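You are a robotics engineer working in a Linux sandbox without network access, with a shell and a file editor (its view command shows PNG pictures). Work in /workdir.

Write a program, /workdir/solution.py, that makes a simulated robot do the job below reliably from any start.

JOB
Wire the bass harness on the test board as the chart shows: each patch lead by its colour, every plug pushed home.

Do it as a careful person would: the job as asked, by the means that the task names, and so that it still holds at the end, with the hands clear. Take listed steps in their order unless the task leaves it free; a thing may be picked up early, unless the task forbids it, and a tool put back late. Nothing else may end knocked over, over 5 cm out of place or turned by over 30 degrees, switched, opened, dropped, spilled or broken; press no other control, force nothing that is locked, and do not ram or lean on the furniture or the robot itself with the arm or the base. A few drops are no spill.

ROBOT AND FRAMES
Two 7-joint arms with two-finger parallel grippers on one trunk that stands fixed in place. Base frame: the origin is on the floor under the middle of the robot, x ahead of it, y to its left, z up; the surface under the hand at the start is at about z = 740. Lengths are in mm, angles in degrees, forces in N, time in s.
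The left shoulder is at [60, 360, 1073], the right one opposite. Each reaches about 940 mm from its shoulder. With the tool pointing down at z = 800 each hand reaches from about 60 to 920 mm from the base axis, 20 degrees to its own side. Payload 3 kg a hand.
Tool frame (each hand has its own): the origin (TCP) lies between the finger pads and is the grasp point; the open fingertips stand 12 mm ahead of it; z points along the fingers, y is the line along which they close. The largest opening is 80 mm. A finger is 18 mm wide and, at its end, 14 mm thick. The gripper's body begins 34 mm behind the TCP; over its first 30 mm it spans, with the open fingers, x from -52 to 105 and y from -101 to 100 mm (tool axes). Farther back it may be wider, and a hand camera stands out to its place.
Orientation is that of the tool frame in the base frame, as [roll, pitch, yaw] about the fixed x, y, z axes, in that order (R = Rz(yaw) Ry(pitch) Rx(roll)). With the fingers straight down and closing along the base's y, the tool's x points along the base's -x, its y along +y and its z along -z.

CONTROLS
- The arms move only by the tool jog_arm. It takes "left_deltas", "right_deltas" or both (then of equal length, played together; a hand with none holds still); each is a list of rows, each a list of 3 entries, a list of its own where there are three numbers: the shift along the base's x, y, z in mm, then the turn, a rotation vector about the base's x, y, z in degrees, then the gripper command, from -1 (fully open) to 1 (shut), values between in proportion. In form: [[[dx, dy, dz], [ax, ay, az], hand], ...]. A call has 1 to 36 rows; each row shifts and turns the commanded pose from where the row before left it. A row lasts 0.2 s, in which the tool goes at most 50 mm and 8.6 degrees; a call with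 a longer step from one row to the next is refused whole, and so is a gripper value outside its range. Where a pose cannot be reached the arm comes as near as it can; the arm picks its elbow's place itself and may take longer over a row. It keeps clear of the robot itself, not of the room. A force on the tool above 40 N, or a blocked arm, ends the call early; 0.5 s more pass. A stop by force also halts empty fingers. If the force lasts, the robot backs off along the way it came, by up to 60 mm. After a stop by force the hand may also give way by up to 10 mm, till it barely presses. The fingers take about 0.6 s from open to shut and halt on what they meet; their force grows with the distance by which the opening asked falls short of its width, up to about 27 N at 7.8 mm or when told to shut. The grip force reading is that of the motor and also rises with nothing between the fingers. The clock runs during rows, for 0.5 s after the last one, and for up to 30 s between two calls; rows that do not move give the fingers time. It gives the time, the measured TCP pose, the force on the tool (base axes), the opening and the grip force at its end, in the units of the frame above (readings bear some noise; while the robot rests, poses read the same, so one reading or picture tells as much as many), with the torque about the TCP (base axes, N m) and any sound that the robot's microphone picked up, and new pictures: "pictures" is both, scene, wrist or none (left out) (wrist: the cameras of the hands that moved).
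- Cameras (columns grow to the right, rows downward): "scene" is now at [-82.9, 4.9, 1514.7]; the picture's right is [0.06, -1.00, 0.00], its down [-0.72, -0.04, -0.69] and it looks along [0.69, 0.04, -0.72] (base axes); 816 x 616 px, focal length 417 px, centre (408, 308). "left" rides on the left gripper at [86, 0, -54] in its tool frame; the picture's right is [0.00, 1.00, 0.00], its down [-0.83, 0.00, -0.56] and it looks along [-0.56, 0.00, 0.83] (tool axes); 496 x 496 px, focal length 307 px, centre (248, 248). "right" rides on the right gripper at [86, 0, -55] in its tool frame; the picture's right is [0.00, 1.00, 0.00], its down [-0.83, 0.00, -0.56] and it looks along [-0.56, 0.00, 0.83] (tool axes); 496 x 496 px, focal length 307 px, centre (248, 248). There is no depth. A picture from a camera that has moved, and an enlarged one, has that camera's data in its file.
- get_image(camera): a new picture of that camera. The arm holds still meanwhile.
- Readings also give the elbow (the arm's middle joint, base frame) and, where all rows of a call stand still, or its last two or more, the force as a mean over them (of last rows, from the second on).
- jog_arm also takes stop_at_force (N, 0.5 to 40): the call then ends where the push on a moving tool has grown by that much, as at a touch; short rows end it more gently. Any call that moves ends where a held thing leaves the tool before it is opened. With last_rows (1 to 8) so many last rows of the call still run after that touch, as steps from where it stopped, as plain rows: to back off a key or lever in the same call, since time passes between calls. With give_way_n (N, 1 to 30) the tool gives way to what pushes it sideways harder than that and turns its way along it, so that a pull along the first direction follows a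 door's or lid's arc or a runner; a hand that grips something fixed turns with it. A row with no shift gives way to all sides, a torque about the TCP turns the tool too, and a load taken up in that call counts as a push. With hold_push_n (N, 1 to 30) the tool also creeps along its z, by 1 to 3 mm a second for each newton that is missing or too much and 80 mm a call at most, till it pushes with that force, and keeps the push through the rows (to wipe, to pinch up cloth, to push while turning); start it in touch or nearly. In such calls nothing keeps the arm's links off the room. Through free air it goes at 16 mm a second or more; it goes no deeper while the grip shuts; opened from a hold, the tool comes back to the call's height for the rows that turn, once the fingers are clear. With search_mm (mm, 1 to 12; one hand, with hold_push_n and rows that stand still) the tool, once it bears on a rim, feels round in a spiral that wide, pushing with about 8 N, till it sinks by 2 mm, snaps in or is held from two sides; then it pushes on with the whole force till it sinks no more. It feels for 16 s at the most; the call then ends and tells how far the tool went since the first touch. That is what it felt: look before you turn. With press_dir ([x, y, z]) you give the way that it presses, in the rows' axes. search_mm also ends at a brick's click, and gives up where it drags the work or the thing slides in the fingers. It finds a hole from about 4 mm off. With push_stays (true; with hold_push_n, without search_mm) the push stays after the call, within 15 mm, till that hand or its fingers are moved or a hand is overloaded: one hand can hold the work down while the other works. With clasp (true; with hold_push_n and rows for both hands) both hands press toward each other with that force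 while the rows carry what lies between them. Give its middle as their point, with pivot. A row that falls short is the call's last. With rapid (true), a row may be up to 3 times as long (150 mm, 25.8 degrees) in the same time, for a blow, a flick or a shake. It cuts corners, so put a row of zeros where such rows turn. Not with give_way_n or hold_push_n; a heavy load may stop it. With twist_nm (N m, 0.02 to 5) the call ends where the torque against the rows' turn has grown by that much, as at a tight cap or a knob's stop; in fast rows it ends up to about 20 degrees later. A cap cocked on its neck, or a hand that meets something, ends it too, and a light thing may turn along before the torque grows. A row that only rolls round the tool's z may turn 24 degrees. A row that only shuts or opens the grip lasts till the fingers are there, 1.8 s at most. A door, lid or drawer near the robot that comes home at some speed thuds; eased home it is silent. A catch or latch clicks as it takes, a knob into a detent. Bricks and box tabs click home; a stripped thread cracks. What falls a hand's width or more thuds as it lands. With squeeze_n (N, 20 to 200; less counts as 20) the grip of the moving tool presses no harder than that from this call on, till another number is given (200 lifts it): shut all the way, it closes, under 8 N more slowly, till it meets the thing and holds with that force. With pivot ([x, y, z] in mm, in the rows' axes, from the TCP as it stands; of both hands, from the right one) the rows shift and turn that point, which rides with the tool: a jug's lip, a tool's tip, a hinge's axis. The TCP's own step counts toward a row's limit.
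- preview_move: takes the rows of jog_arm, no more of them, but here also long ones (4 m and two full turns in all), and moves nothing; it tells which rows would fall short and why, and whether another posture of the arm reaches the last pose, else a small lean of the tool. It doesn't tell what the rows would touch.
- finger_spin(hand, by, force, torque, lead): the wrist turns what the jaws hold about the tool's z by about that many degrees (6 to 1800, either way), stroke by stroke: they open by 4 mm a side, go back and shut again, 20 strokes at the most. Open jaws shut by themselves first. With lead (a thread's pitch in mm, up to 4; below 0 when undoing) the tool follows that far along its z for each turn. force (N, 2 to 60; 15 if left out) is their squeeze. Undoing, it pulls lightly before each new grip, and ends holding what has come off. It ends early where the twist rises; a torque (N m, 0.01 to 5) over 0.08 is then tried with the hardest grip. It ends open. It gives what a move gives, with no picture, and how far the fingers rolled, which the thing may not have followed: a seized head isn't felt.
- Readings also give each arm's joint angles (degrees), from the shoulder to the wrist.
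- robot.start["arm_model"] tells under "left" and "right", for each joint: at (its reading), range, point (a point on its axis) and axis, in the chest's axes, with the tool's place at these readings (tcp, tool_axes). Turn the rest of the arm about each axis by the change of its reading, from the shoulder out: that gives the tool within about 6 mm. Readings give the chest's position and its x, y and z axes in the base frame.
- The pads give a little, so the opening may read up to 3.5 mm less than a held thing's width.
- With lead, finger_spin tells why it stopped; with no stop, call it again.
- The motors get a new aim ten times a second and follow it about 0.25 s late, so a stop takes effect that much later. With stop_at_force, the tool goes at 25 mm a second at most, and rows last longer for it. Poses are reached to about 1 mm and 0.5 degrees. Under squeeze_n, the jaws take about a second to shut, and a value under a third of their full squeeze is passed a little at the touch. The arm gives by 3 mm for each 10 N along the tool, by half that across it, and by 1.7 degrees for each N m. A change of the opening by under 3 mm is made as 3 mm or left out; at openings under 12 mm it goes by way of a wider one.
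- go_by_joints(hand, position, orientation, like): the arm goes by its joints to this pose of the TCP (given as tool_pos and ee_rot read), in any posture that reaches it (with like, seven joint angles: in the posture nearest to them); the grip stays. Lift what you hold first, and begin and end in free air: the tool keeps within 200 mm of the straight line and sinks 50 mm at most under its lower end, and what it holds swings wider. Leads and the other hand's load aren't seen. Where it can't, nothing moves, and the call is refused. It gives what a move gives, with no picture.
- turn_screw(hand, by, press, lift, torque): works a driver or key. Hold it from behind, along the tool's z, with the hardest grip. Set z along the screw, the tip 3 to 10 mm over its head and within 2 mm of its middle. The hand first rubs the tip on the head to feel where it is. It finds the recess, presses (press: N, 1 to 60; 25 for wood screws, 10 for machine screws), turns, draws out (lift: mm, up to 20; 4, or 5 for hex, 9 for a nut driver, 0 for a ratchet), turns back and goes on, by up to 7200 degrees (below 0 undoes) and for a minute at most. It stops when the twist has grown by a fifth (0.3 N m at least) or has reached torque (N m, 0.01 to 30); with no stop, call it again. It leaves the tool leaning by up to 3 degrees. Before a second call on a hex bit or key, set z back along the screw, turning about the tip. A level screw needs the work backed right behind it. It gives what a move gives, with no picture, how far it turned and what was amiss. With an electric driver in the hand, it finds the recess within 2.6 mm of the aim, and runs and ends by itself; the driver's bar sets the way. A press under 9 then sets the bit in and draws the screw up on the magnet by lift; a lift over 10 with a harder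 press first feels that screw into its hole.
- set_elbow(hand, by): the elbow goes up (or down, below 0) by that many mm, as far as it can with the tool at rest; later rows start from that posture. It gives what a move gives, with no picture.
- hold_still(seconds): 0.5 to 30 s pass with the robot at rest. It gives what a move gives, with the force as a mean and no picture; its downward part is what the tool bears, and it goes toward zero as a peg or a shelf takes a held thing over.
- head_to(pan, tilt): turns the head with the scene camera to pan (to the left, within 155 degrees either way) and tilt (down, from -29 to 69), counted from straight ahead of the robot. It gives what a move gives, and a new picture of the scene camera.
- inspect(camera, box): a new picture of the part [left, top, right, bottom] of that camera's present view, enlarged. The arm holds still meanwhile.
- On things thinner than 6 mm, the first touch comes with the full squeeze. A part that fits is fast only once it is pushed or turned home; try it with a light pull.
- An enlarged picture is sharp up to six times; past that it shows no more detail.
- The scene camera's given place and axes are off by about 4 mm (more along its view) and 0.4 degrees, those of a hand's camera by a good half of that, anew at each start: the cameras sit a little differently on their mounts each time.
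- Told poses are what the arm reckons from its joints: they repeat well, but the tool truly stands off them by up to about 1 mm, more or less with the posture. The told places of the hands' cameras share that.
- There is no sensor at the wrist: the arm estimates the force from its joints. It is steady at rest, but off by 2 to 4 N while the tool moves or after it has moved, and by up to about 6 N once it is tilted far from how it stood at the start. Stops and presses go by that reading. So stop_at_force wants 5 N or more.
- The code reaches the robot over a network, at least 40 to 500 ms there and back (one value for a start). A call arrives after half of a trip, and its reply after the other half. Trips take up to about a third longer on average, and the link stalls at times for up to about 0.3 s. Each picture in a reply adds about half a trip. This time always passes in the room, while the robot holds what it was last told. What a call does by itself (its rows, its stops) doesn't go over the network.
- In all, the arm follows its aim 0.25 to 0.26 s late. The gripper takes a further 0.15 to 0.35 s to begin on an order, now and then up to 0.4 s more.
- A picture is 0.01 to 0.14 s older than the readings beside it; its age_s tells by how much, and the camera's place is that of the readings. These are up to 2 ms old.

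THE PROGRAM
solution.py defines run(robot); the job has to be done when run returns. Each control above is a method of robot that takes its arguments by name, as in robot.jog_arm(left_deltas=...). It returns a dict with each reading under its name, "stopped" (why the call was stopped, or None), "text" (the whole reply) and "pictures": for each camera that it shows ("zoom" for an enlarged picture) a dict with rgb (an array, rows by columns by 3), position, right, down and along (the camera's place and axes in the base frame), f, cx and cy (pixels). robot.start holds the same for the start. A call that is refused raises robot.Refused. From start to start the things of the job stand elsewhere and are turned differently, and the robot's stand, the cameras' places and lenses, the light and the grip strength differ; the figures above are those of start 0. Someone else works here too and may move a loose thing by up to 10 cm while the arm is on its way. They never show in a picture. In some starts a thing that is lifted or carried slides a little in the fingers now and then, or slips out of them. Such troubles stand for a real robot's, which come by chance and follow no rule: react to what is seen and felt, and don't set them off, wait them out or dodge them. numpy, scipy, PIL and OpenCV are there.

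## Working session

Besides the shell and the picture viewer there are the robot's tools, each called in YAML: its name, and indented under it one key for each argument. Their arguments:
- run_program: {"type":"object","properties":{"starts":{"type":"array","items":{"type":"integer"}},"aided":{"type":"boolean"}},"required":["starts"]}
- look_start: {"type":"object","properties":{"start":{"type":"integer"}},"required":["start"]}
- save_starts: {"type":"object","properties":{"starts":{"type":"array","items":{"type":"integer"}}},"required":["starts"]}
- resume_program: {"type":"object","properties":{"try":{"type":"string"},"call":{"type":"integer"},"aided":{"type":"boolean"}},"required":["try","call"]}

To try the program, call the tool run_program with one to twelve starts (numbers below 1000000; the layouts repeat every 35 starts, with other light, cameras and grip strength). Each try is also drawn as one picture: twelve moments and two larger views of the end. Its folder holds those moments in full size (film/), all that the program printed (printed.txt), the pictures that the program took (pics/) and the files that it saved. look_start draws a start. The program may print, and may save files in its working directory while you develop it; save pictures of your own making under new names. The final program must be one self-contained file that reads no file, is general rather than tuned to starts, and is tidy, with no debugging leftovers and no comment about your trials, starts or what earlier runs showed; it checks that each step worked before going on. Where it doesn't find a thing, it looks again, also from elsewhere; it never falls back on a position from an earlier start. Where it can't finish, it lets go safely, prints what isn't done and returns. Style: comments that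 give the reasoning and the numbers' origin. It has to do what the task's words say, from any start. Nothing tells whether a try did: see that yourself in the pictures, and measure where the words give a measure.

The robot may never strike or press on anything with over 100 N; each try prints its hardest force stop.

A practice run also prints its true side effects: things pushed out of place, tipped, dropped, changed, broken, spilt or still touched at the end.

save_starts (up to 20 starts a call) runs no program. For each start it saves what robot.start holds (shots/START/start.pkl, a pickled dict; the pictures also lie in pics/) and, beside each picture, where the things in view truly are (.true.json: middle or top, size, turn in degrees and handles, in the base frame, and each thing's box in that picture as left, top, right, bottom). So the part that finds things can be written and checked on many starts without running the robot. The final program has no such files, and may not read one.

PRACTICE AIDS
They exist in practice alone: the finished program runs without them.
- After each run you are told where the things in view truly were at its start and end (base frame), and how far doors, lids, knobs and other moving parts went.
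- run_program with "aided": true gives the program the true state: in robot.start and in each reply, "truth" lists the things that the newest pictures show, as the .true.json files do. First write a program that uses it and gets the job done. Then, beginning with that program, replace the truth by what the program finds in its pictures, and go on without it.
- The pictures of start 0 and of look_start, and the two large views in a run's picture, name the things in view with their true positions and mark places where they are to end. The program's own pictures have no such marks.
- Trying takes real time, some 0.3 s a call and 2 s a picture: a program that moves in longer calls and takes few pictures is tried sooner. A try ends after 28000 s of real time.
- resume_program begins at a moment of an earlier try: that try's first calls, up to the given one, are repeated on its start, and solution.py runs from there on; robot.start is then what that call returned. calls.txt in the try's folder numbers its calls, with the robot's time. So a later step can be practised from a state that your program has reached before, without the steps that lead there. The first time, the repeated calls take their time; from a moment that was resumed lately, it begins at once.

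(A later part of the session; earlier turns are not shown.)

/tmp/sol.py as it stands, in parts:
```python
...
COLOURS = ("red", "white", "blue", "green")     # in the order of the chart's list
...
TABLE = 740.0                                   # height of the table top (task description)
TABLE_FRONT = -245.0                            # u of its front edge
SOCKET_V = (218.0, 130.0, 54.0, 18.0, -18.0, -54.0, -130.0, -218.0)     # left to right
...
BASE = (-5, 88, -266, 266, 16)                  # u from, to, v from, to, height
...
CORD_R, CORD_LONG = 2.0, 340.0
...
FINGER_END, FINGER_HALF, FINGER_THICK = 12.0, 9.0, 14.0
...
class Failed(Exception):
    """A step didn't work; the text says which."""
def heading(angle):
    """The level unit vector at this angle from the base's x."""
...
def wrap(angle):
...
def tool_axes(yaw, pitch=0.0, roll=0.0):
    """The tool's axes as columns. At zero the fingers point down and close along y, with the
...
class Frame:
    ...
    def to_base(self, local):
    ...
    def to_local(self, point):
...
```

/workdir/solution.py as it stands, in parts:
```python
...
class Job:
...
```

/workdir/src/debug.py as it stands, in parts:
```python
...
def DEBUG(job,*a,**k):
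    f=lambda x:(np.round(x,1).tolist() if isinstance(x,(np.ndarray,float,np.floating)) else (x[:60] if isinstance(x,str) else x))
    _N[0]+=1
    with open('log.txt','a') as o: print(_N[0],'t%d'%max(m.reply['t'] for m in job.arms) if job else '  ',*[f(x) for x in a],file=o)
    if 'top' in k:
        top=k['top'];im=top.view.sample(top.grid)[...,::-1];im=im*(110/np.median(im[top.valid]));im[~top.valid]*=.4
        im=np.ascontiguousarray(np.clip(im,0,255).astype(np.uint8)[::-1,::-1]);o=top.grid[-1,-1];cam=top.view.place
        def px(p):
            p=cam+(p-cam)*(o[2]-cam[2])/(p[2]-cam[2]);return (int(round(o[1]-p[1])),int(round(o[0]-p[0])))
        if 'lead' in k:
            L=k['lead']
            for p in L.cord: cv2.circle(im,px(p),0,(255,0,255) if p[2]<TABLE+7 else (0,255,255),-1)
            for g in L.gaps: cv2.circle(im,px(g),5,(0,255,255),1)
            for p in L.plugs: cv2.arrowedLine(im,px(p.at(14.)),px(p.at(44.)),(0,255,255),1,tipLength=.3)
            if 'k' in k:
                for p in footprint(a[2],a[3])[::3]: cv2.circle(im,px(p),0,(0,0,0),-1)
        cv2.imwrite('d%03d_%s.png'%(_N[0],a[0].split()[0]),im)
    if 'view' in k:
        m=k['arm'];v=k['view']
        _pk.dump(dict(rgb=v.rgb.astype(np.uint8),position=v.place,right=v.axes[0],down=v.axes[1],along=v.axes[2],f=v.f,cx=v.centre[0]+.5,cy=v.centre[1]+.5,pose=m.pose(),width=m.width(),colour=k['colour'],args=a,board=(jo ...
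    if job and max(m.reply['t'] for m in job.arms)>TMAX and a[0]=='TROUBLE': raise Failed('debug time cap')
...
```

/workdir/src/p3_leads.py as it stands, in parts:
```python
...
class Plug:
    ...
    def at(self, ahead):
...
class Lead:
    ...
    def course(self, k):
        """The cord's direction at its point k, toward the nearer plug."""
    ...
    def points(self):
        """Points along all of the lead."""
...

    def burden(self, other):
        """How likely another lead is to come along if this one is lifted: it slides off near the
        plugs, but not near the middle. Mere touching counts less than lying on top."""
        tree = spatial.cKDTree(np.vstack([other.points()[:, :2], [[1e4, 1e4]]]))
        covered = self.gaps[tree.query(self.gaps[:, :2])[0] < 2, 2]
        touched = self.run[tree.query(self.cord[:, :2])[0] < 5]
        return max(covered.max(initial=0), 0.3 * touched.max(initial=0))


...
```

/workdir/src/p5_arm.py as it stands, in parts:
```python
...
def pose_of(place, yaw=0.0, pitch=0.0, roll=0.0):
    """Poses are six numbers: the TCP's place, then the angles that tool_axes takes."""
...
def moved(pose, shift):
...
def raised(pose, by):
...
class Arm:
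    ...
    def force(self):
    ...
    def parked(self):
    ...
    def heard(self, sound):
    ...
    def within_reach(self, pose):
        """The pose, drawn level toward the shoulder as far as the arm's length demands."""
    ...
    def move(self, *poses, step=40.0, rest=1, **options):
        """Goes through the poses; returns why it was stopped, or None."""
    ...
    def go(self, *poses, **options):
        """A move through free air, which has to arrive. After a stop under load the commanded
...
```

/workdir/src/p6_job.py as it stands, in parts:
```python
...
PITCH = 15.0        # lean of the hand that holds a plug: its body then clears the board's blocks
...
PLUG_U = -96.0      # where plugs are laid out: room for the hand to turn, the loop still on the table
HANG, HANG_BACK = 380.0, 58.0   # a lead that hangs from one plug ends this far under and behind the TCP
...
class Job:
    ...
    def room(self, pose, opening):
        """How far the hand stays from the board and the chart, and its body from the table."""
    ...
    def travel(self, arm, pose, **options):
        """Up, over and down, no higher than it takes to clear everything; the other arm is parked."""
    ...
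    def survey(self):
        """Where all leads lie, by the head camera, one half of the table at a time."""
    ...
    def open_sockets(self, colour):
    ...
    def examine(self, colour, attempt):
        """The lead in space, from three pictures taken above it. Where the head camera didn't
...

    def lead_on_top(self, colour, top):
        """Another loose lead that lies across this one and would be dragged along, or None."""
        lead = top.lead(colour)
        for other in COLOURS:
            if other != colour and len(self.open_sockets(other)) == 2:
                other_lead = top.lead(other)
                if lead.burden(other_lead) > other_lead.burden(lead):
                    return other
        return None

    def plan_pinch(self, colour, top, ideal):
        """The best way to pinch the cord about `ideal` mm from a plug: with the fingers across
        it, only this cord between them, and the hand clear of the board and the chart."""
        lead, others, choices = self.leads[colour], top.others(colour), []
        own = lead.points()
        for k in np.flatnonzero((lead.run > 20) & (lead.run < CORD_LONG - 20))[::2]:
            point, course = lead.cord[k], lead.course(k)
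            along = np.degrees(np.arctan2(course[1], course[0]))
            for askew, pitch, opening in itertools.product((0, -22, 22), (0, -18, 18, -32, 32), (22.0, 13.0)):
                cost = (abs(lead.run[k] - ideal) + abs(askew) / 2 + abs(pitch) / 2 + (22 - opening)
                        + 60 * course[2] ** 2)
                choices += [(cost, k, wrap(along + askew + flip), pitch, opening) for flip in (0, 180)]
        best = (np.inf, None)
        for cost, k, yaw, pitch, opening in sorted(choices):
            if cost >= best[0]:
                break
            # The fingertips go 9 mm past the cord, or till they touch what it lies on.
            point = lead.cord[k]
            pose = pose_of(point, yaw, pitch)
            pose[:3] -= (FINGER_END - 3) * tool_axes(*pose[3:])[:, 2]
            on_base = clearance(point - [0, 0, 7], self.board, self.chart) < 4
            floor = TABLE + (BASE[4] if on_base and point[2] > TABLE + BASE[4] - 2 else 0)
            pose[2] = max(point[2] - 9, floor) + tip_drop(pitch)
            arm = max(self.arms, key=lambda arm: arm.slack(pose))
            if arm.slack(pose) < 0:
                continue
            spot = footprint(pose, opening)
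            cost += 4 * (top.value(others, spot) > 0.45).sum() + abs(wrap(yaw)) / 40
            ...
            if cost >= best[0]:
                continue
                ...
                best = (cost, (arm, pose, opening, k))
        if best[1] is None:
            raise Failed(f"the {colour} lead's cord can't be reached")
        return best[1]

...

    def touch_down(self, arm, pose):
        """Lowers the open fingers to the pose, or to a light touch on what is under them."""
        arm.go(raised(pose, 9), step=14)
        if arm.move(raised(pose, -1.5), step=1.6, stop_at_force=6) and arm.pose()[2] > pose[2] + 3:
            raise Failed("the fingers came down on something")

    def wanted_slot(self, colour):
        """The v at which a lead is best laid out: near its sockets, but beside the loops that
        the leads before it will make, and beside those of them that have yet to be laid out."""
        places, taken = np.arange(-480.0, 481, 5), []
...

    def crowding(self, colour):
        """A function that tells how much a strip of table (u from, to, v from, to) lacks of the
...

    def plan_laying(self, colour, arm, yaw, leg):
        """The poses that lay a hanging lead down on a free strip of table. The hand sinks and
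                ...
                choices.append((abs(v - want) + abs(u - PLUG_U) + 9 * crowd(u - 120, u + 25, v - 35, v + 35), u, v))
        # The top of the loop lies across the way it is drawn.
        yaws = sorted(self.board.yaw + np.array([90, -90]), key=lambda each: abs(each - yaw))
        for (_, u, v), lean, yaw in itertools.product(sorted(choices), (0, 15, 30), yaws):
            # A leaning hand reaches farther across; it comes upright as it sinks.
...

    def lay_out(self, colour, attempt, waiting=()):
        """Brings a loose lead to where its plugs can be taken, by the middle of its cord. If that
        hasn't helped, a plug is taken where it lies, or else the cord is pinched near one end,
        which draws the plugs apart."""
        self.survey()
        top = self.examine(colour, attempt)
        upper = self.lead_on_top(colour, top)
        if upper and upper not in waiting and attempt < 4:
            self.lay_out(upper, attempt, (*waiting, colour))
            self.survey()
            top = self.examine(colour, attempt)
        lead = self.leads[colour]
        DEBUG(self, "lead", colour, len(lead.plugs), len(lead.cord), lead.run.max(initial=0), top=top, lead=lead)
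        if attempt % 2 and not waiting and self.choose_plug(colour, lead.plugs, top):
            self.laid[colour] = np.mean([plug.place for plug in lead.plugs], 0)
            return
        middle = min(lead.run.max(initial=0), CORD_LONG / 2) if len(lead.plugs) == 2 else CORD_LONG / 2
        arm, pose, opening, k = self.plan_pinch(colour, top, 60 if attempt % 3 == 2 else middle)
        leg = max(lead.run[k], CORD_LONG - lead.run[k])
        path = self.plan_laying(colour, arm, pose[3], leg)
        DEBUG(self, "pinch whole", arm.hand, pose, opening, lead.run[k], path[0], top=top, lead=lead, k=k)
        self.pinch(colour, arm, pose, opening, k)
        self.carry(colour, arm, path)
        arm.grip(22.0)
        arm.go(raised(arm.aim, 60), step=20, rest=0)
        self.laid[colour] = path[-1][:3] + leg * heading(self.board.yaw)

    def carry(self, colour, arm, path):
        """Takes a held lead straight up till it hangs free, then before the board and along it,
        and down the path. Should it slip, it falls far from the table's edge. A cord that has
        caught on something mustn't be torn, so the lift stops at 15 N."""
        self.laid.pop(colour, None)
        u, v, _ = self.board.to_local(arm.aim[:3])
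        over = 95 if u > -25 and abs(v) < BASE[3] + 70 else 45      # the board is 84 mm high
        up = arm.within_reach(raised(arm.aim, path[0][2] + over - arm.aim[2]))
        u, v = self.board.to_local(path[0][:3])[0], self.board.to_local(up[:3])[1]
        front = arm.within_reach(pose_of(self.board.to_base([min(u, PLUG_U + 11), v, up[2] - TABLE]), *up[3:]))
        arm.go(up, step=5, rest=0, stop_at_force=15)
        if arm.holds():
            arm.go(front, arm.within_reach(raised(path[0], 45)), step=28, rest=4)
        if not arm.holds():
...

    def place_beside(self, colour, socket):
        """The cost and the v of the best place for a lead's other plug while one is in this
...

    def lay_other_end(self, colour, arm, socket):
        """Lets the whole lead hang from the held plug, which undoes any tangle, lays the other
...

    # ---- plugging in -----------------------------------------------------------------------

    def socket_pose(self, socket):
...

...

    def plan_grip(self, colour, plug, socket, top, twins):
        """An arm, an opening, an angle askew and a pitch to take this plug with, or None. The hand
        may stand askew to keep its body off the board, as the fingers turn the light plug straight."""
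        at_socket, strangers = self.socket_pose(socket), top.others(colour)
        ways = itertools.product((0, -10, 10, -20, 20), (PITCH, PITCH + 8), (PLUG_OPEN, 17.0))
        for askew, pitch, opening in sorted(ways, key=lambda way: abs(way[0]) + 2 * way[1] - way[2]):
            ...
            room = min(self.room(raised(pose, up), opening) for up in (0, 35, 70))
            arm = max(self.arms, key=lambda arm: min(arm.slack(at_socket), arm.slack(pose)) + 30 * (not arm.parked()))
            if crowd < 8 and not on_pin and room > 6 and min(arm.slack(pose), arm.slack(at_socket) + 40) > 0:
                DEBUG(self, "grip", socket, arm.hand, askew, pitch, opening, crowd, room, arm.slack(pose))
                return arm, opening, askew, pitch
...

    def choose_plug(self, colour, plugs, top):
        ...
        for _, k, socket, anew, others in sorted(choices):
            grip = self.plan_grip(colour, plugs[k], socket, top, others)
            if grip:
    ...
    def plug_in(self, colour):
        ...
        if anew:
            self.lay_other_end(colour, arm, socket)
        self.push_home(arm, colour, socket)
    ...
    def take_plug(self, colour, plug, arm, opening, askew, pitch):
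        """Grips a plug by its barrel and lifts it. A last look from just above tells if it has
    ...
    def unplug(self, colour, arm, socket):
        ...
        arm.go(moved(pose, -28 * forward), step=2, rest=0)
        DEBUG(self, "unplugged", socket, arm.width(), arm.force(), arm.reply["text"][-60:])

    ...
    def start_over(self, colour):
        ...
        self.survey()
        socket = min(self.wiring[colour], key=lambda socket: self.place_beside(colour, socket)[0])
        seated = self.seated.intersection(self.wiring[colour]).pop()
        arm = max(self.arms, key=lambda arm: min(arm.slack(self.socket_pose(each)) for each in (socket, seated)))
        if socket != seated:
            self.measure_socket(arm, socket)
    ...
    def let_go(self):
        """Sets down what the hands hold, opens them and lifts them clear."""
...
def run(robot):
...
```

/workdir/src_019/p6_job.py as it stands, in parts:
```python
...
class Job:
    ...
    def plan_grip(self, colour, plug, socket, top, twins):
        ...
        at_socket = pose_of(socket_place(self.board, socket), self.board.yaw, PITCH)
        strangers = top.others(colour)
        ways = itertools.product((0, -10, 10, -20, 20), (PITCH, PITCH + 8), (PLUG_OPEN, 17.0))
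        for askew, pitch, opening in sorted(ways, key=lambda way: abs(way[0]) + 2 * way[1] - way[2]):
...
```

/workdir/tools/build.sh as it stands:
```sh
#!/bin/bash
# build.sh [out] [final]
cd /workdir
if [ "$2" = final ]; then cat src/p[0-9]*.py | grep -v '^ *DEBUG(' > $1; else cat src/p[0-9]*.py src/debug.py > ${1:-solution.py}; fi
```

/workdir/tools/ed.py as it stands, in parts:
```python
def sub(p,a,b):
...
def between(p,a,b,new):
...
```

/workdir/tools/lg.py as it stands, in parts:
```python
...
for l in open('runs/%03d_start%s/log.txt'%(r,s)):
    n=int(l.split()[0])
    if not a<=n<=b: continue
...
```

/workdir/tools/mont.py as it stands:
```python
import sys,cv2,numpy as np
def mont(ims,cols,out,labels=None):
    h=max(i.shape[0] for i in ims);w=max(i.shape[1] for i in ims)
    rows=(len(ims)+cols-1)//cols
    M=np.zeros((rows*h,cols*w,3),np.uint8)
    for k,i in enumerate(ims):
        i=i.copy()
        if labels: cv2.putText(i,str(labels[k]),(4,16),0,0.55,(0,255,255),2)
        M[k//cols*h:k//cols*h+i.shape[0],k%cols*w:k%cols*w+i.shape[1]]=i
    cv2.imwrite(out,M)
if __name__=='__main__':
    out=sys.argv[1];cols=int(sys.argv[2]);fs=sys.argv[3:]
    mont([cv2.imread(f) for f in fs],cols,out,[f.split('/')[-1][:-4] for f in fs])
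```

View /workdir/v/a.png

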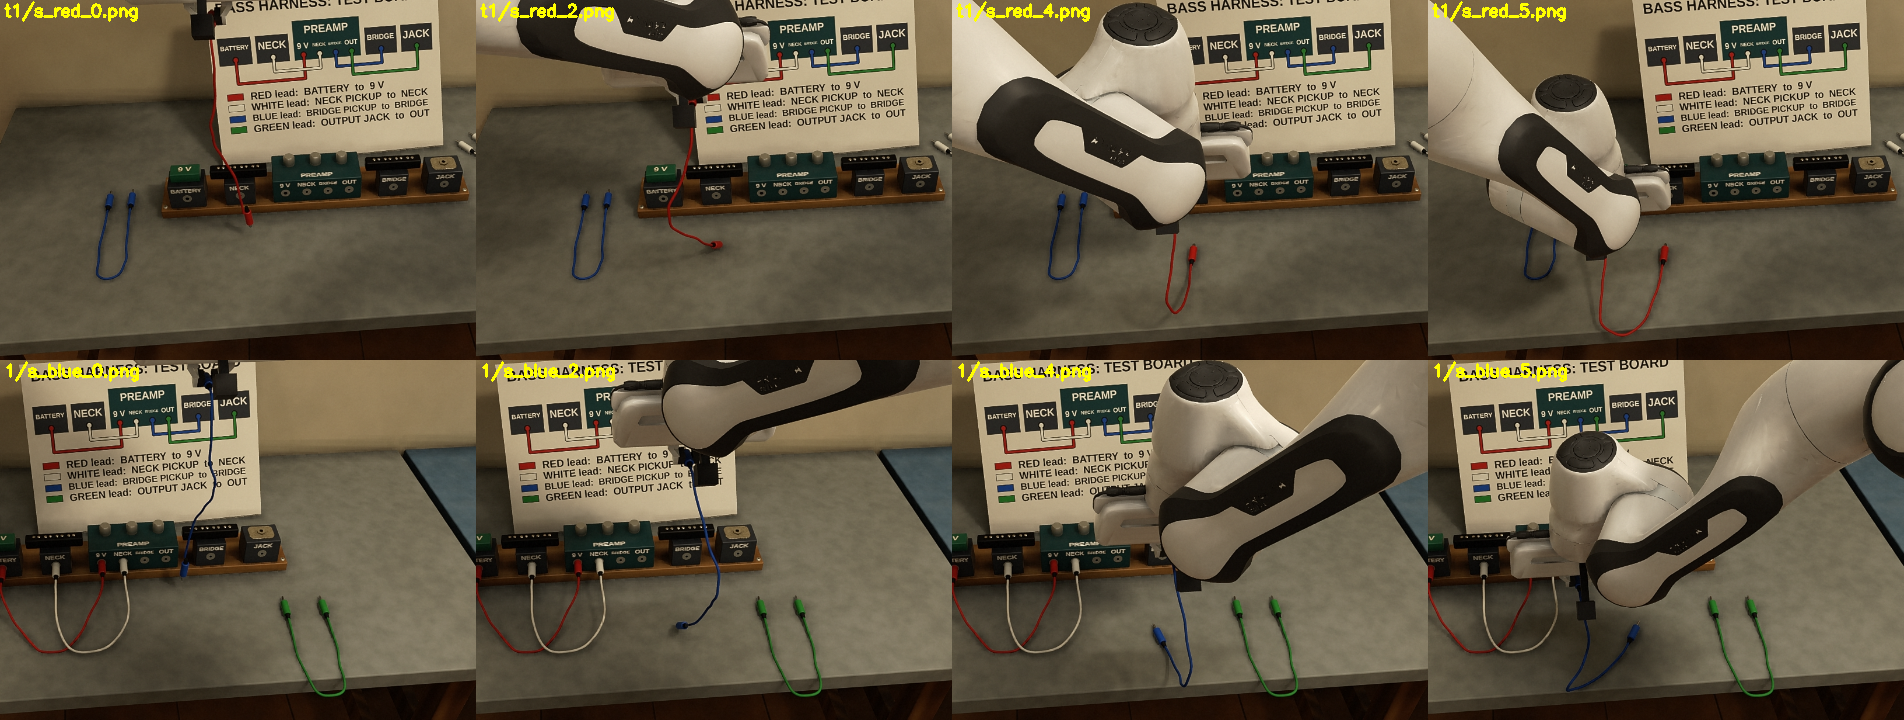

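```bash
cd /workdir && sed -i 's/^    n=int(l.split()\[0\])/    if not l[0].isdigit(): continue\n    n=int(l.split()[0])/' tools/lg.py && grep -h "heard" runs/020_*/log.txt | sort | uniq -c; for s in 1 5 9; do echo == $s; python3 tools/lg.py 20 $s | grep -A6 "hang" | grep "plugs\|hang\|TROUBLE\|resync\|held\| stop" | cut -c1-90; done; python3 tools/dv.py 5 380 20_9:2,7,10,20,27,29,36,38,43,54
```

```text
     11 heard: pop
== 1
14 t126 hang 0 138 left [80 114 161 219 224 214]
15    resync [715 73 1120 0.1 15 0] [0.2 1.4 2.1 0.1 0.2 0.1] [0.4 -0.5 0.7] [26 20 -1.7 8
17 t162 held [2.9 0.2 -7.3] 5 9.9
20 t186 plugs red [-93 129 -30 11]
45 t386 hang 1 15 left [22 53 97 148 176 177]
46    resync [691 -50 1084 0.1 15 0] [0.1 0.9 2.4 0.2 0.2 -0.2] [1.1 0.1 1.9] [27 30 9.4 7
48 t422 held [2.2 -0 -8.2] 6.2 9.9
51 t447 plugs white [-119 41 -46 10]
71 t591 hang 4 -98 right [111 146 197 256 251 185]
72    resync [698 -195 1165 0.1 15 0] [-0 0.1 -5 -0 0.3 0.1] [-0.9 -1 -1.4] [-37 16 59 97 
74 t626 held [1.7 -0.4 -6.1] -0.3 9.9
77 t642 plugs blue [-137 -105 -54 11]
89 t687 hang 7 -278 right [140 177 230 296 314 246]
90    resync [716 -343 1165 0.1 15 0] [-0 -0.2 -2.6 -0.2 0.1 -0] [-1.9 -0.4 -1.9] [-54 16 
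92 t720 held [2.7 -0.3 -8.5] 0.8 9.9
96 t757 hang 5 -169 right [128 164 216 278 275 201]
97    resync [698 -283 1165 0.1 15 0] [-0.2 0.1 -4.7 -0.1 -0.1 0] [-2 -0.9 0.3] [-102 -22 
99 t791 held [2.8 -0.6 -7.7] -0.1 9.9
102 t810 plugs green [-159 -192 -62 11]
== 5
14 t139 hang 0 138 left [81 114 162 219 224 214]
15    resync [697 153 1165 0.1 15 0] [0.7 -0 3.2 -0 0.5 -0.1] [0.2 0.1 -1] [24 11 -5.7 94 
17 t176 held [2.3 -0 -8.3] -0.1 10
20 t202 plugs red [-139 125 -50 11]
35 t314 hang 1 15 left [25 55 99 150 178 179]
36    resync [635 -88 1165 -17 15 -0.6] [0.1 0.2 -3.1 0 0 0] [-0.2 -0.2 0.2] [27 23 15 78 
38 t348 held [6.4 0.4 -8.5] 0.1 10
42 t386 hang 1 15 left [23 54 97 149 176 177]
43    resync [698 65 1165 0.1 15 0] [0.2 0.3 2.5 -0.1 0.1 -0.2] [0.2 1.2 -1.1] [15 18 12 8
45 t423 held [2.2 0 -7.6] -0.2 10
48 t449 plugs white [-87 21 -8 11]
69 t604 hang 4 -98 right [111 146 197 256 251 185]
70    resync [698 -195 1165 0.1 15 0] [-0.3 -1 3.2 0.4 0.3 0.3] [-1.4 -1.2 2] [-12 9.8 29 
72 t641 held [3.1 -0.3 -7.9] -0.3 10
75 t662 plugs blue [-70 -86 -12 11]
91 t760 hang 5 -169 right [129 165 217 278 275 201]
92    resync [638 -261 1165 -14 15 0.1] [-0.1 -0.3 -2.9 0 0 0.1] [-2.3 -0.8 1] [-15 -4.1 2
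94 t794 held [3 -0 -8.4] 0.5 10
98 t830 hang 5 -169 right [128 164 216 278 275 201]
99    resync [698 -118 1165 0.1 15 0] [0.8 -0.2 2.9 0.1 0 0.1] [-3 -0.3 1.8] [-6.6 16 33 9
101 t866 held [2.6 -0.3 -7.7] 0.3 10
104 t887 plugs green [-107 -162 -14 11]
== 9
87 t511 hang 1 50 left [105 138 184 213 205 236]
88    resync [647 115 1165 -0.1 15 0] [0.5 0.2 -4.3 -0.2 0.5 -0.1] [-0.2 -1.8 -1.4] [33 5.
90 t545 held [2.8 -0.1 -7.9] -0.3 10
93 t564 plugs white [-159 43 -54 9.8]
109 t653 hang 4 -98 right [139 173 222 233 227 204]
110    resync [647 -34 1165 -0.1 15 0] [-0.4 0.1 3.3 -0.2 0.3 0.7] [0.9 0.7 -3.2] [24 11 7
112 t687 held [3.2 -0.4 -8.1] -0.2 10
115 t706 plugs blue [-146 -94 -50 11]
135 t839 hang 5 -169 right [162 198 249 256 250 222]
136    resync [646 -234 1165 -0.1 15 0] [-1.5 -0.2 2.4 -0.1 -0 0] [2.8 1.6 -4.3] [6.6 -2 6
138 t873 held [4.9 -0.2 -7.7] 0.3 10
141 t890 plugs green [-155 -176 -60 11]
```

View /workdir/v/a.png

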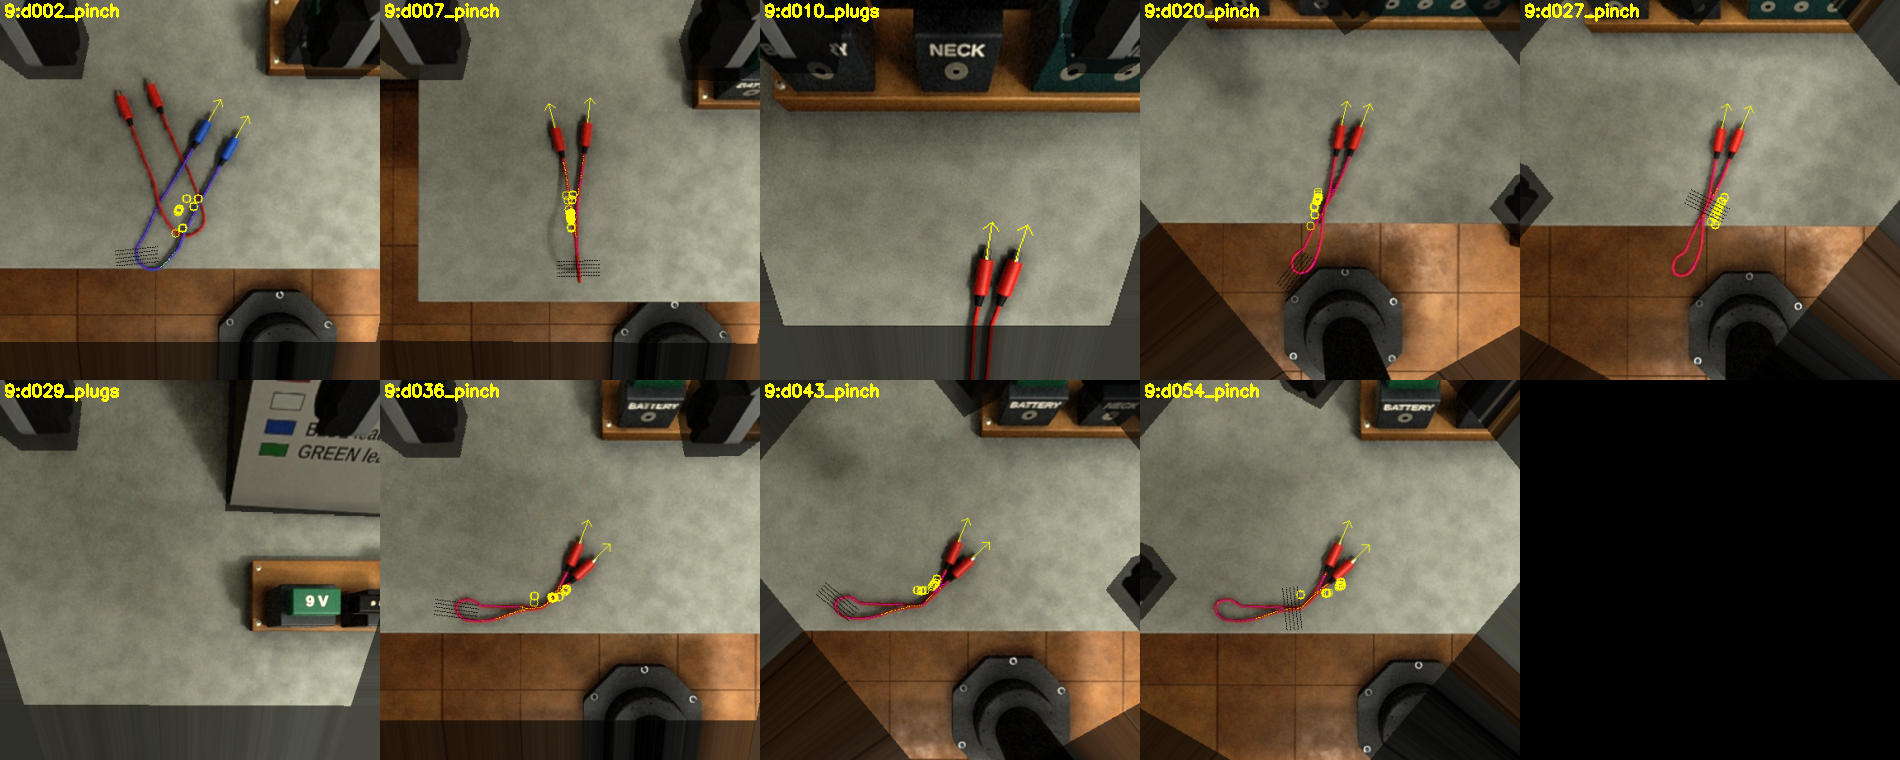

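```bash
cd /workdir && cat > /tmp/e3.py <<'EOF'
import sys;sys.path.insert(0,'tools')
from ed import *
sub('debug.py',"for g in L.gaps: cv2.circle(im,px(g),5,(0,255,255),1)","for g in L.gaps: cv2.circle(im,px(np.r_[g[:2],744]),0,(255,255,255),-1)")
sub('p3_leads.py','''    def burden(self''','''    def open_loop(self):
        """Whether the legs lie well apart, so that a pinch takes one alone. A loop that stands
        on edge would be creased by it."""
        legs = [self.cord[abs(self.run - run) < 4, :2] for run in (100, 130)]
        return len(self.plugs) == 2 and all(len(leg) and np.linalg.norm(np.ptp(leg, axis=0)) > 22 for leg in legs)

    def burden(self''')
P='p6_job.py'
between(P,'    def lead_on_top(','    def plan_pinch(','''    def burdens(self, colour, top):
        """For each other loose lead: how much it burdens this one, and this one it."""
        lead = top.lead(colour)
        others = {other: top.lead(other) for other in COLOURS if other != colour and len(self.open_sockets(other)) == 2}
        return {other: (lead.burden(each), each.burden(lead)) for other, each in others.items()}

''')
sub(P,'go 9 mm past the cord','go past the cord')
sub(P,'max(point[2] - 9, floor)','max(point[2] - 5, floor)')
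between(P,'    def touch_down(','    def wanted_slot(','''    def touch_down(self, arm, pose):
        """Lowers the open fingers to a light touch on the table, or to 4 mm under the pose. After
        a stop by force the hand barely presses, so the fingers can slide."""
        arm.go(raised(pose, 9), step=14)
        arm.aim = arm.pose()
        if arm.move(raised(pose, -4), step=1.6, stop_at_force=6) and arm.pose()[2] > pose[2] + 3:
            raise Failed("the fingers came down on something")

''')
between(P,'    def plan_laying(','        # The top of the loop','''    def free_places(self, colour, leg):
        """Where a lead's plugs may be laid, as (u, v), best first. They lie 70 mm apart, with
        `leg` mm of cord behind them; a long leg needs the deeper table beside the board."""
        crowd, want = self.crowding(colour), self.wanted_slot(colour)
        places = [(u, v) for u, v in itertools.product((PLUG_U, PLUG_U + 25, 0.0, 60.0), np.arange(-480.0, 481, 5))
                  if (u < -50 or abs(v) > BASE[3] + 75) and u - leg > TABLE_FRONT - 35]
        return sorted(places, key=lambda at: abs(at[1] - want) + abs(at[0] - PLUG_U)
                      + 9 * crowd(at[0] - 120, at[0] + 25, at[1] - 35, at[1] + 35))

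    def plan_laying(self, colour, arm, yaw, leg):
        """The poses that lay a hanging lead down. The hand sinks and draws back at once, so the
        plugs tip over with their pins toward the board; these touch 11 mm ahead of the barrels."""
        high = leg + 40
''')
sub(P,'for (_, u, v), lean, yaw in itertools.product(sorted(choices), (0, 15, 30), yaws):','for (u, v), lean, yaw in itertools.product(self.free_places(colour, leg), (0, 15, 30), yaws):')
between(P,'    def lay_out(','    def carry(','''    def lay_out(self, colour, attempt, waiting=()):
        """Brings a loose lead to where its plugs can be taken, after any lead that lies on it. A
        plain, free loop goes by the middle of its cord, anything else rather by a plug."""
        self.survey()
        top = self.examine(colour, attempt)
        for other, (borne, given) in self.burdens(colour, top).items():
            if borne > given and other not in waiting and attempt < 4:
                self.lay_out(other, attempt, (*waiting, colour))
                self.survey()
                top = self.examine(colour, attempt)
                break
        lead, pinch = self.leads[colour], self.plan_pinch(colour, top, attempt)
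        plain = (pinch and lead.open_loop() and lead.run[pinch[-1]] > CORD_LONG / 2 - 30
                 and all(borne < 60 for borne, _ in self.burdens(colour, top).values()))
        DEBUG(self, "lead", colour, len(lead.plugs), len(lead.cord), lead.run.max(initial=0), lead.open_loop(), str(self.burdens(colour, top)), plain, top=top, lead=lead)
        # Whatever didn't work, the next attempt goes another way.
        if attempt % 3 != (0 if plain else 2) and (self.lay_by_plug(colour, top) or self.part_plugs(colour, lead.plugs)):
            return
        if not pinch:
            raise Failed(f"the {colour} lead's cord can't be reached")
        arm, pose, opening, k = pinch
        leg = max(lead.run[k], CORD_LONG - lead.run[k])
        path = self.plan_laying(colour, arm, pose[3], leg)
        DEBUG(self, "pinch whole", arm.hand, pose, opening, lead.run[k], path[0], top=top, lead=lead, k=k)
        self.pinch(colour, arm, pose, opening, k)
        self.carry(colour, arm, path)
        arm.grip(22.0)
        arm.go(raised(arm.aim, 60), step=20, rest=0)
        self.laid[colour] = path[-1][:3] + leg * heading(self.board.yaw)

    def lay_by_plug(self, colour, top):
        """Lays a lead out by one of its plugs; False if none can be taken."""
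        plugs = self.leads[colour].plugs
        for plug in plugs:
            twins = [twin for twin in plugs if twin is not plug]
            grip = self.plan_grip(colour, plug, twins, top)
            if grip:
                # The cord remembers its bend, so the plugs keep their sides.
                side = np.sign((plug.place - (twins or plugs)[0].place) @ heading(plug.yaw + 90)) or 1
                v = next(v for u, v in self.free_places(colour, 0) if u == PLUG_U and min(
                    grip[0].slack(pose) for pose in self.hanging_path(v - 35 * side, v + 35 * side, PITCH)) > -25)
                self.take_plug(colour, plug, *grip)
                self.lay_other_end(colour, grip[0], v - 35 * side, v + 35 * side)
                self.let_go()
                self.laid[colour] = self.board.to_base([PLUG_U - 20, v, 0])
                return True
        return False

    def part_plugs(self, colour, plugs):
        """Pushes apart two plugs that have no room for a finger between them; False if it can't.
        Leaning by 35 degrees, the shut fingers' edge slides past one barrel and under the other's side."""
        if len(plugs) < 2 or np.linalg.norm(plugs[0].place - plugs[1].place) > 33:
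            return False
        choices = []
        for arm, (stays, goes) in itertools.product(self.arms, (plugs, plugs[::-1])):
            yaw = wrap(stays.yaw + 90 * np.sign((goes.place - stays.place) @ heading(stays.yaw + 90)))
            edge = np.array([*stays.place[:2], TABLE]) - tool_axes(yaw, -35) @ [-FINGER_HALF, 0, FINGER_END]
            path = [pose_of(edge + ahead * heading(yaw) + [0, 0, up], yaw, -35)
                    for ahead, up in ((-8, 40), (-8, 18.6), (16, 1.8), (70, 1.8), (70, 40))]
            if all(self.room(pose, 0) > 8 for pose in path):
                choices.append((min(arm.slack(pose) for pose in path), len(choices), arm, path))
        if not choices or max(choices)[0] < 0:
            return False
        arm, path = max(choices)[2:]
        arm.opening = 4.0
        self.travel(arm, path[0])
        arm.go(path[1], step=10, rest=2)
        arm.aim = arm.pose()
        DEBUG(self, "part", arm.hand, path[2], arm.aim - path[1])
        arm.go(*path[2:], step=4, stop_at_force=10)
        self.laid[colour] = (plugs[0].place + plugs[1].place) / 2
        return True

''')
sub(P,'''    def plan_pinch(self, colour, top, ideal):
        """The best way to pinch the cord about `ideal` mm from a plug: with the fingers across
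        it, only this cord between them, and the hand clear of the board and the chart."""
        lead, others, choices = self.leads[colour], top.others(colour), []
        own = lead.points()
''','''    def plan_pinch(self, colour, top, attempt):
        """The best way to pinch the cord near its middle, or None: with the fingers across it,
        only this cord between them, and the hand clear of the board and the chart. Later attempts
        aim beside the middle, so that the plugs will lie one behind the other."""
        lead, others, choices = self.leads[colour], top.others(colour), []
        own = lead.points()
        ideal = min(lead.run.max(initial=0), CORD_LONG / 2) if len(lead.plugs) == 2 else CORD_LONG / 2
        ideal -= (0, 0, 25, 0, 25, 110)[attempt % 6]
''')
sub(P,'''        if best[1] is None:
            raise Failed(f"the {colour} lead's cord can't be reached")
        return best[1]''','''        return best[1]''')
sub(P,'''                        + 60 * course[2] ** 2)''','''                        + 60 * course[2] ** 2 + overhang)''')
sub(P,'''            along = np.degrees(np.arctan2(course[1], course[0]))
''','''            along = np.degrees(np.arctan2(course[1], course[0]))
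            overhang = 2 * max(TABLE_FRONT - 10 - self.board.to_local(point)[0], 0)     # it sags there
''')
between(P,'    def lay_other_end(','    # ---- plugging in','''    def hanging_path(self, far, held, pitch):
        """As plan_laying, for a lead that hangs from a plug: it lays the other plug at v = far
        and comes round in a loop to v = held."""
        places = [[PLUG_U + 11 + HANG_BACK - back, far, HANG - down]
                  for back, down in ((0, 0), (25, 36), (67, 76), (120, 130), (150, 165))]
        return [pose_of(self.board.to_base(place), self.board.yaw, pitch) for place in places + [[PLUG_U, held, 90]]]

    def lay_other_end(self, colour, arm, far, held):
        """Lets the whole lead hang from the held plug, which undoes any tangle, and lays it anew."""
        DEBUG(self, "hang", far, held, arm.hand)
        self.carry(colour, arm, [arm.within_reach(pose) for pose in self.hanging_path(far, held, arm.aim[4])])
        self.laid[colour] = self.board.to_base([PLUG_U - 20, far, 0])

''')
sub(P,'self.lay_other_end(colour, arm, socket)','self.lay_other_end(colour, arm, self.place_beside(colour, socket)[1], SOCKET_V[socket])')
sub(P,'def plan_grip(self, colour, plug, socket, top, twins):','def plan_grip(self, colour, plug, twins, top, socket=None):')
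sub(P,'''        at_socket, strangers = self.socket_pose(socket), top.others(colour)
''','''        strangers = top.others(colour)
''')
between(P,'            arm = max(self.arms, key=lambda arm: min(arm.slack(at_socket), arm.slack(pose)) + 30','                DEBUG(self, "grip"','''            poses = [pose] if socket is None else [pose, moved(self.socket_pose(socket), -20 * heading(self.board.yaw))]
            slack = {arm: min(map(arm.slack, poses)) for arm in self.arms}
            arm = max(self.arms, key=lambda arm: slack[arm] + 30 * (slack[arm] > 0 and not arm.parked()))
            if crowd < 8 and not on_pin and room > 6 and slack[arm] > 0:
''')
sub(P,'self.plan_grip(colour, plugs[k], socket, top, others)','self.plan_grip(colour, plugs[k], others, top, socket)')
sub(P,'''        socket = min(self.wiring[colour], key=lambda socket: self.place_beside(colour, socket)[0])
        seated = self.seated.intersection(self.wiring[colour]).pop()
''','''        seated = self.seated.intersection(self.wiring[colour]).pop()
        socket = min(self.wiring[colour], key=lambda each: self.place_beside(colour, each)[0] + 40 * (each != seated))
''')
sub(P,''', arm.force(), arm.reply["text"][-60:])''',''', arm.heard("pop"))''')
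EOF
python3 /tmp/e3.py && tools/build.sh && python3 -c "import solution" && for a in "1 93 96" "5 39 42" "5 95 98"; do python3 tools/lg.py 20 $a | cut -c1-100; done; python3 tools/dv.py 4 380 20_1:94,95 20_5:40,41,96,97; grep -n " 14[0-9]\.[0-9] s" runs/020_start9/calls.txt | tr '\n' ';'
```

```text
94 t731 push 7 OK
95 t757 unplugged 7 10 [-1.3 -0.6 -1.3] [-5.2 42]
96 t757 hang 5 -169 right [128 164 216 278 275 201]
40 t361 push 1 OK
41 t386 unplugged 1 10 [1.2 1 0.3] [-2.2 43]
42 t386 hang 1 15 left [23 54 97 149 176 177]
96 t805 push 5 OK
97 t830 unplugged 5 10 [-0.4 0.6 0.3] [-2.2 43]
98 t830 hang 5 -169 right [128 164 216 278 275 201]
68:68 140.6 s jog_arm;69:69 145.2 s jog_arm;70:70 145.2 s get_image;71:71 149.3 s jog_arm;72:72 149.4 s get_image;73:73 149.8 s inspect;Traceback (most recent call last):
  File "/workdir/tools/dv.py", line 12, in <module>
    mont(ims,cols,'v/a.png',lab)
    ~~~~^^^^^^^^^^^^^^^^^^^^^^^^
  File "/workdir/tools/mont.py", line 3, in mont
    h=max(i.shape[0] for i in ims);w=max(i.shape[1] for i in ims)
ValueError: max() iterable argument is empty
```

```bash
cd /workdir && tools/build.sh && cat >> solution.py <<'EOF'

_w=Job.wire
def _wire(self,colour):
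    _w(self,colour); raise Failed('experiment over')
Job.wire=_wire
TMAX=450
EOF
```

```text
(no output)
```

resume_program:
  try: "020_start9"
  call: 69

```text
start 9: the program ran to its end; ended at 549 s after 202 calls; force stops 0; side effects: none; picture: runs/021_start9/film.png
truly, at the start (base frame, mm): red patch lead middle [560.0, 365.0, 744.0]; red plug middle [647.0, 421.0, 746.0], turned -69.0 degrees; red plug middle [661.0, 385.0, 746.0], turned -67.0 degrees; white patch lead middle [772.0, -350.0, 743.0]; white plug middle [843.0, -271.0, 746.0], turned -53.0 degrees; white plug middle [867.0, -301.0, 746.0], turned -52.0 degrees; blue patch lead middle [520.0, 361.0, 744.0]; blue plug middle [621.0, 327.0, 746.0], turned -119.0 degrees; blue plug middle [600.0, 294.0, 746.0], turned -119.0 degrees; green patch lead middle [619.0, -486.0, 743.0]; green plug middle [714.0, -439.0, 746.0], turned -74.0 degrees; green plug middle [725.0, -476.0, 746.0], turned -74.0 degrees
truly, at the end (base frame, mm): red patch lead middle [594.0, 123.0, 769.0]; red plug middle [679.0, 203.0, 780.0], turned 55.0 degrees; red plug middle [679.0, 39.0, 780.0], turned 90.0 degrees; white patch lead middle [772.0, -350.0, 743.0]; white plug middle [843.0, -271.0, 746.0], turned -53.0 degrees; white plug middle [867.0, -301.0, 746.0], turned -52.0 degrees; blue patch lead middle [500.0, -170.0, 743.0]; blue plug middle [585.0, -221.0, 746.0], turned 86.0 degrees; blue plug middle [618.0, -151.0, 746.0], turned 89.0 degrees; green patch lead middle [619.0, -486.0, 743.0]; green plug middle [714.0, -439.0, 746.0], turned -74.0 degrees; green plug middle [725.0, -476.0, 746.0], turned -74.0 degrees; wiring chart middle [928.0, 62.0, 873.0], turned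 -93.0 degrees
Trying again: the left arm met with a force.
Trying again: the left arm met with a force.
Trying again: the fingers missed the red plug.
Trying again: the left arm met with a force.
Stopped: experiment over.
Not done, these leads aren't home: white, blue, green.
```

```bash
cd /workdir && python3 tools/lg.py 21 9 | grep -v "no grip\|check" | cut -c1-130; ls runs/021_start9 | grep "^d" | tr '\n' ' '; python3 tools/dv.py 5 380 21_9:$(ls runs/021_start9 | grep "^d" | cut -c2-4 | head -10 | tr '\n' ',' | sed 's/,$//')
```

```text
1 t183 lead red 2 193 163 False {'white': (np.float64(0.0) np.float64(0.0)) 'blue': (np.fl False
4 t191 part left [554 77 756 -102 -35 0] [-0.4 0.7 0 -0.3 0.1 0.2]
5    stop 10 33 9 changed by as much as w as asked; the comm
6 t194 TROUBLE the left arm met with a force
10 t215 lead red 2 192 156 False {'white': (np.float64(0.0) np.float64(0.0)) 'blue': (np.fl False
13 t222 part left [554 75 756 -102 -35 0] [-0.1 0.7 0.2 0.2 -0.1 0]
14    stop 10 33 7 changed by as much as w as asked; the com
15 t224 TROUBLE the left arm met with a force
19 t245 lead red 2 169 198 False {'white': (np.float64(0.0) np.float64(0.0)) 'blue': (np.fl False
20 t245 pinch whole left [435 109 752 -18 0 0] 22 100 [703 329 1019 -90 -0 0]
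21 t257 pinched 2.2 [0.4 0 -3.5 0.1 0.2 0]
22    resync [435 110 1064 -18 0 0] [0.4 -0.3 -2.5 0.1 0.1 0] [-1.3 -0.8 -1] [13 -16 18 137 6.2 58 10]
23 t296 plugs red [-134 277 -38 9.3] [-131 290 -12 8.1]
28 t308 lead red 2 21 10 False {'white': (np.float64(0.0) np.float64(0.0)) 'blue': (np.fl None
29 t308 grip None left 0 15 23 0 25 341
30 t314 hover 69
32 t319 TROUBLE the fingers missed the red plug
36 t340 lead red 2 209 169 False {'white': (np.float64(0.0) np.float64(0.0)) 'blue': (np.fl False
39 t348 part left [560 254 756 -110 -35 0] [0.7 -0.5 -0.3 0 -0.2 0.1]
40    stop 10 33 7 changed by as much as w as asked; the com
41 t350 TROUBLE the left arm met with a force
45    resync [479 342 988 50 -21 0] [-0.6 2 -1.7 0.1 0.4 0.3] [0.4 -1 1.3] [7.2 -7.6 -10 138 14 64 38]
46 t374 lead red 2 173 169 False {'white': (np.float64(0.0) np.float64(0.0)) 'blue': (np.fl False
47 t374 pinch whole left [493 299 752 -36 0 0] 22 59 [763 329 1060 -90 -0 0]
49 t386 pinched 3 [0.2 0.2 0.6 -0.2 -0.3 0.3]
50    resync [487 329 772 -90 -0 0] [-0.3 -0.2 2.6 0.1 -0.2 0.3] [-0.7 -1.4 0.6] [2.2 19 1.2 149 -3.3 10 -83]
51 t424 plugs red
52 t435 lead red 2 197 164 False {'white': (np.float64(0.0) np.float64(0.0)) 'blue': (np.fl False
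53 t435 grip None left 0 15 23 0 25 355
54 t442 hover 90
56 t450 hang 170 100 left
57    resync [481 258 1165 -78 15 -0.1] [0.2 -0.8 -3 0 0 0] [0.7 -1 -0.1] [7.6 -26 0.4 133 15 68 -75]
58 t488 plugs red [-153 174 -24 11] [-107 107 -24 11]
59 t488 grip 0 left 0 15 23 0 25 301
60 t492 hover 108
63 t502 held [3.5 -0 -8] 0.6 10
65 t510 push 0 OK
66 t518 plugs red [-113 79 14 11]
67 t518 grip 2 left 0 15 23 0 25 167
68 t523 hover 129
71 t533 held [2.3 -0.1 -8.1] 0.1 10
73 t541 push 2 OK
d001_lead.png d010_lead.png d019_lead.png d020_pinch.png d023_plugs.png d028_lead.png d030_hover.png d036_lead.png d046_lead.png d047_pinch.png d051_plugs.png d052_lead.png d054_hover.png d058_plugs.png d060_hover.png d066_plugs.png d068_hover.png 
```

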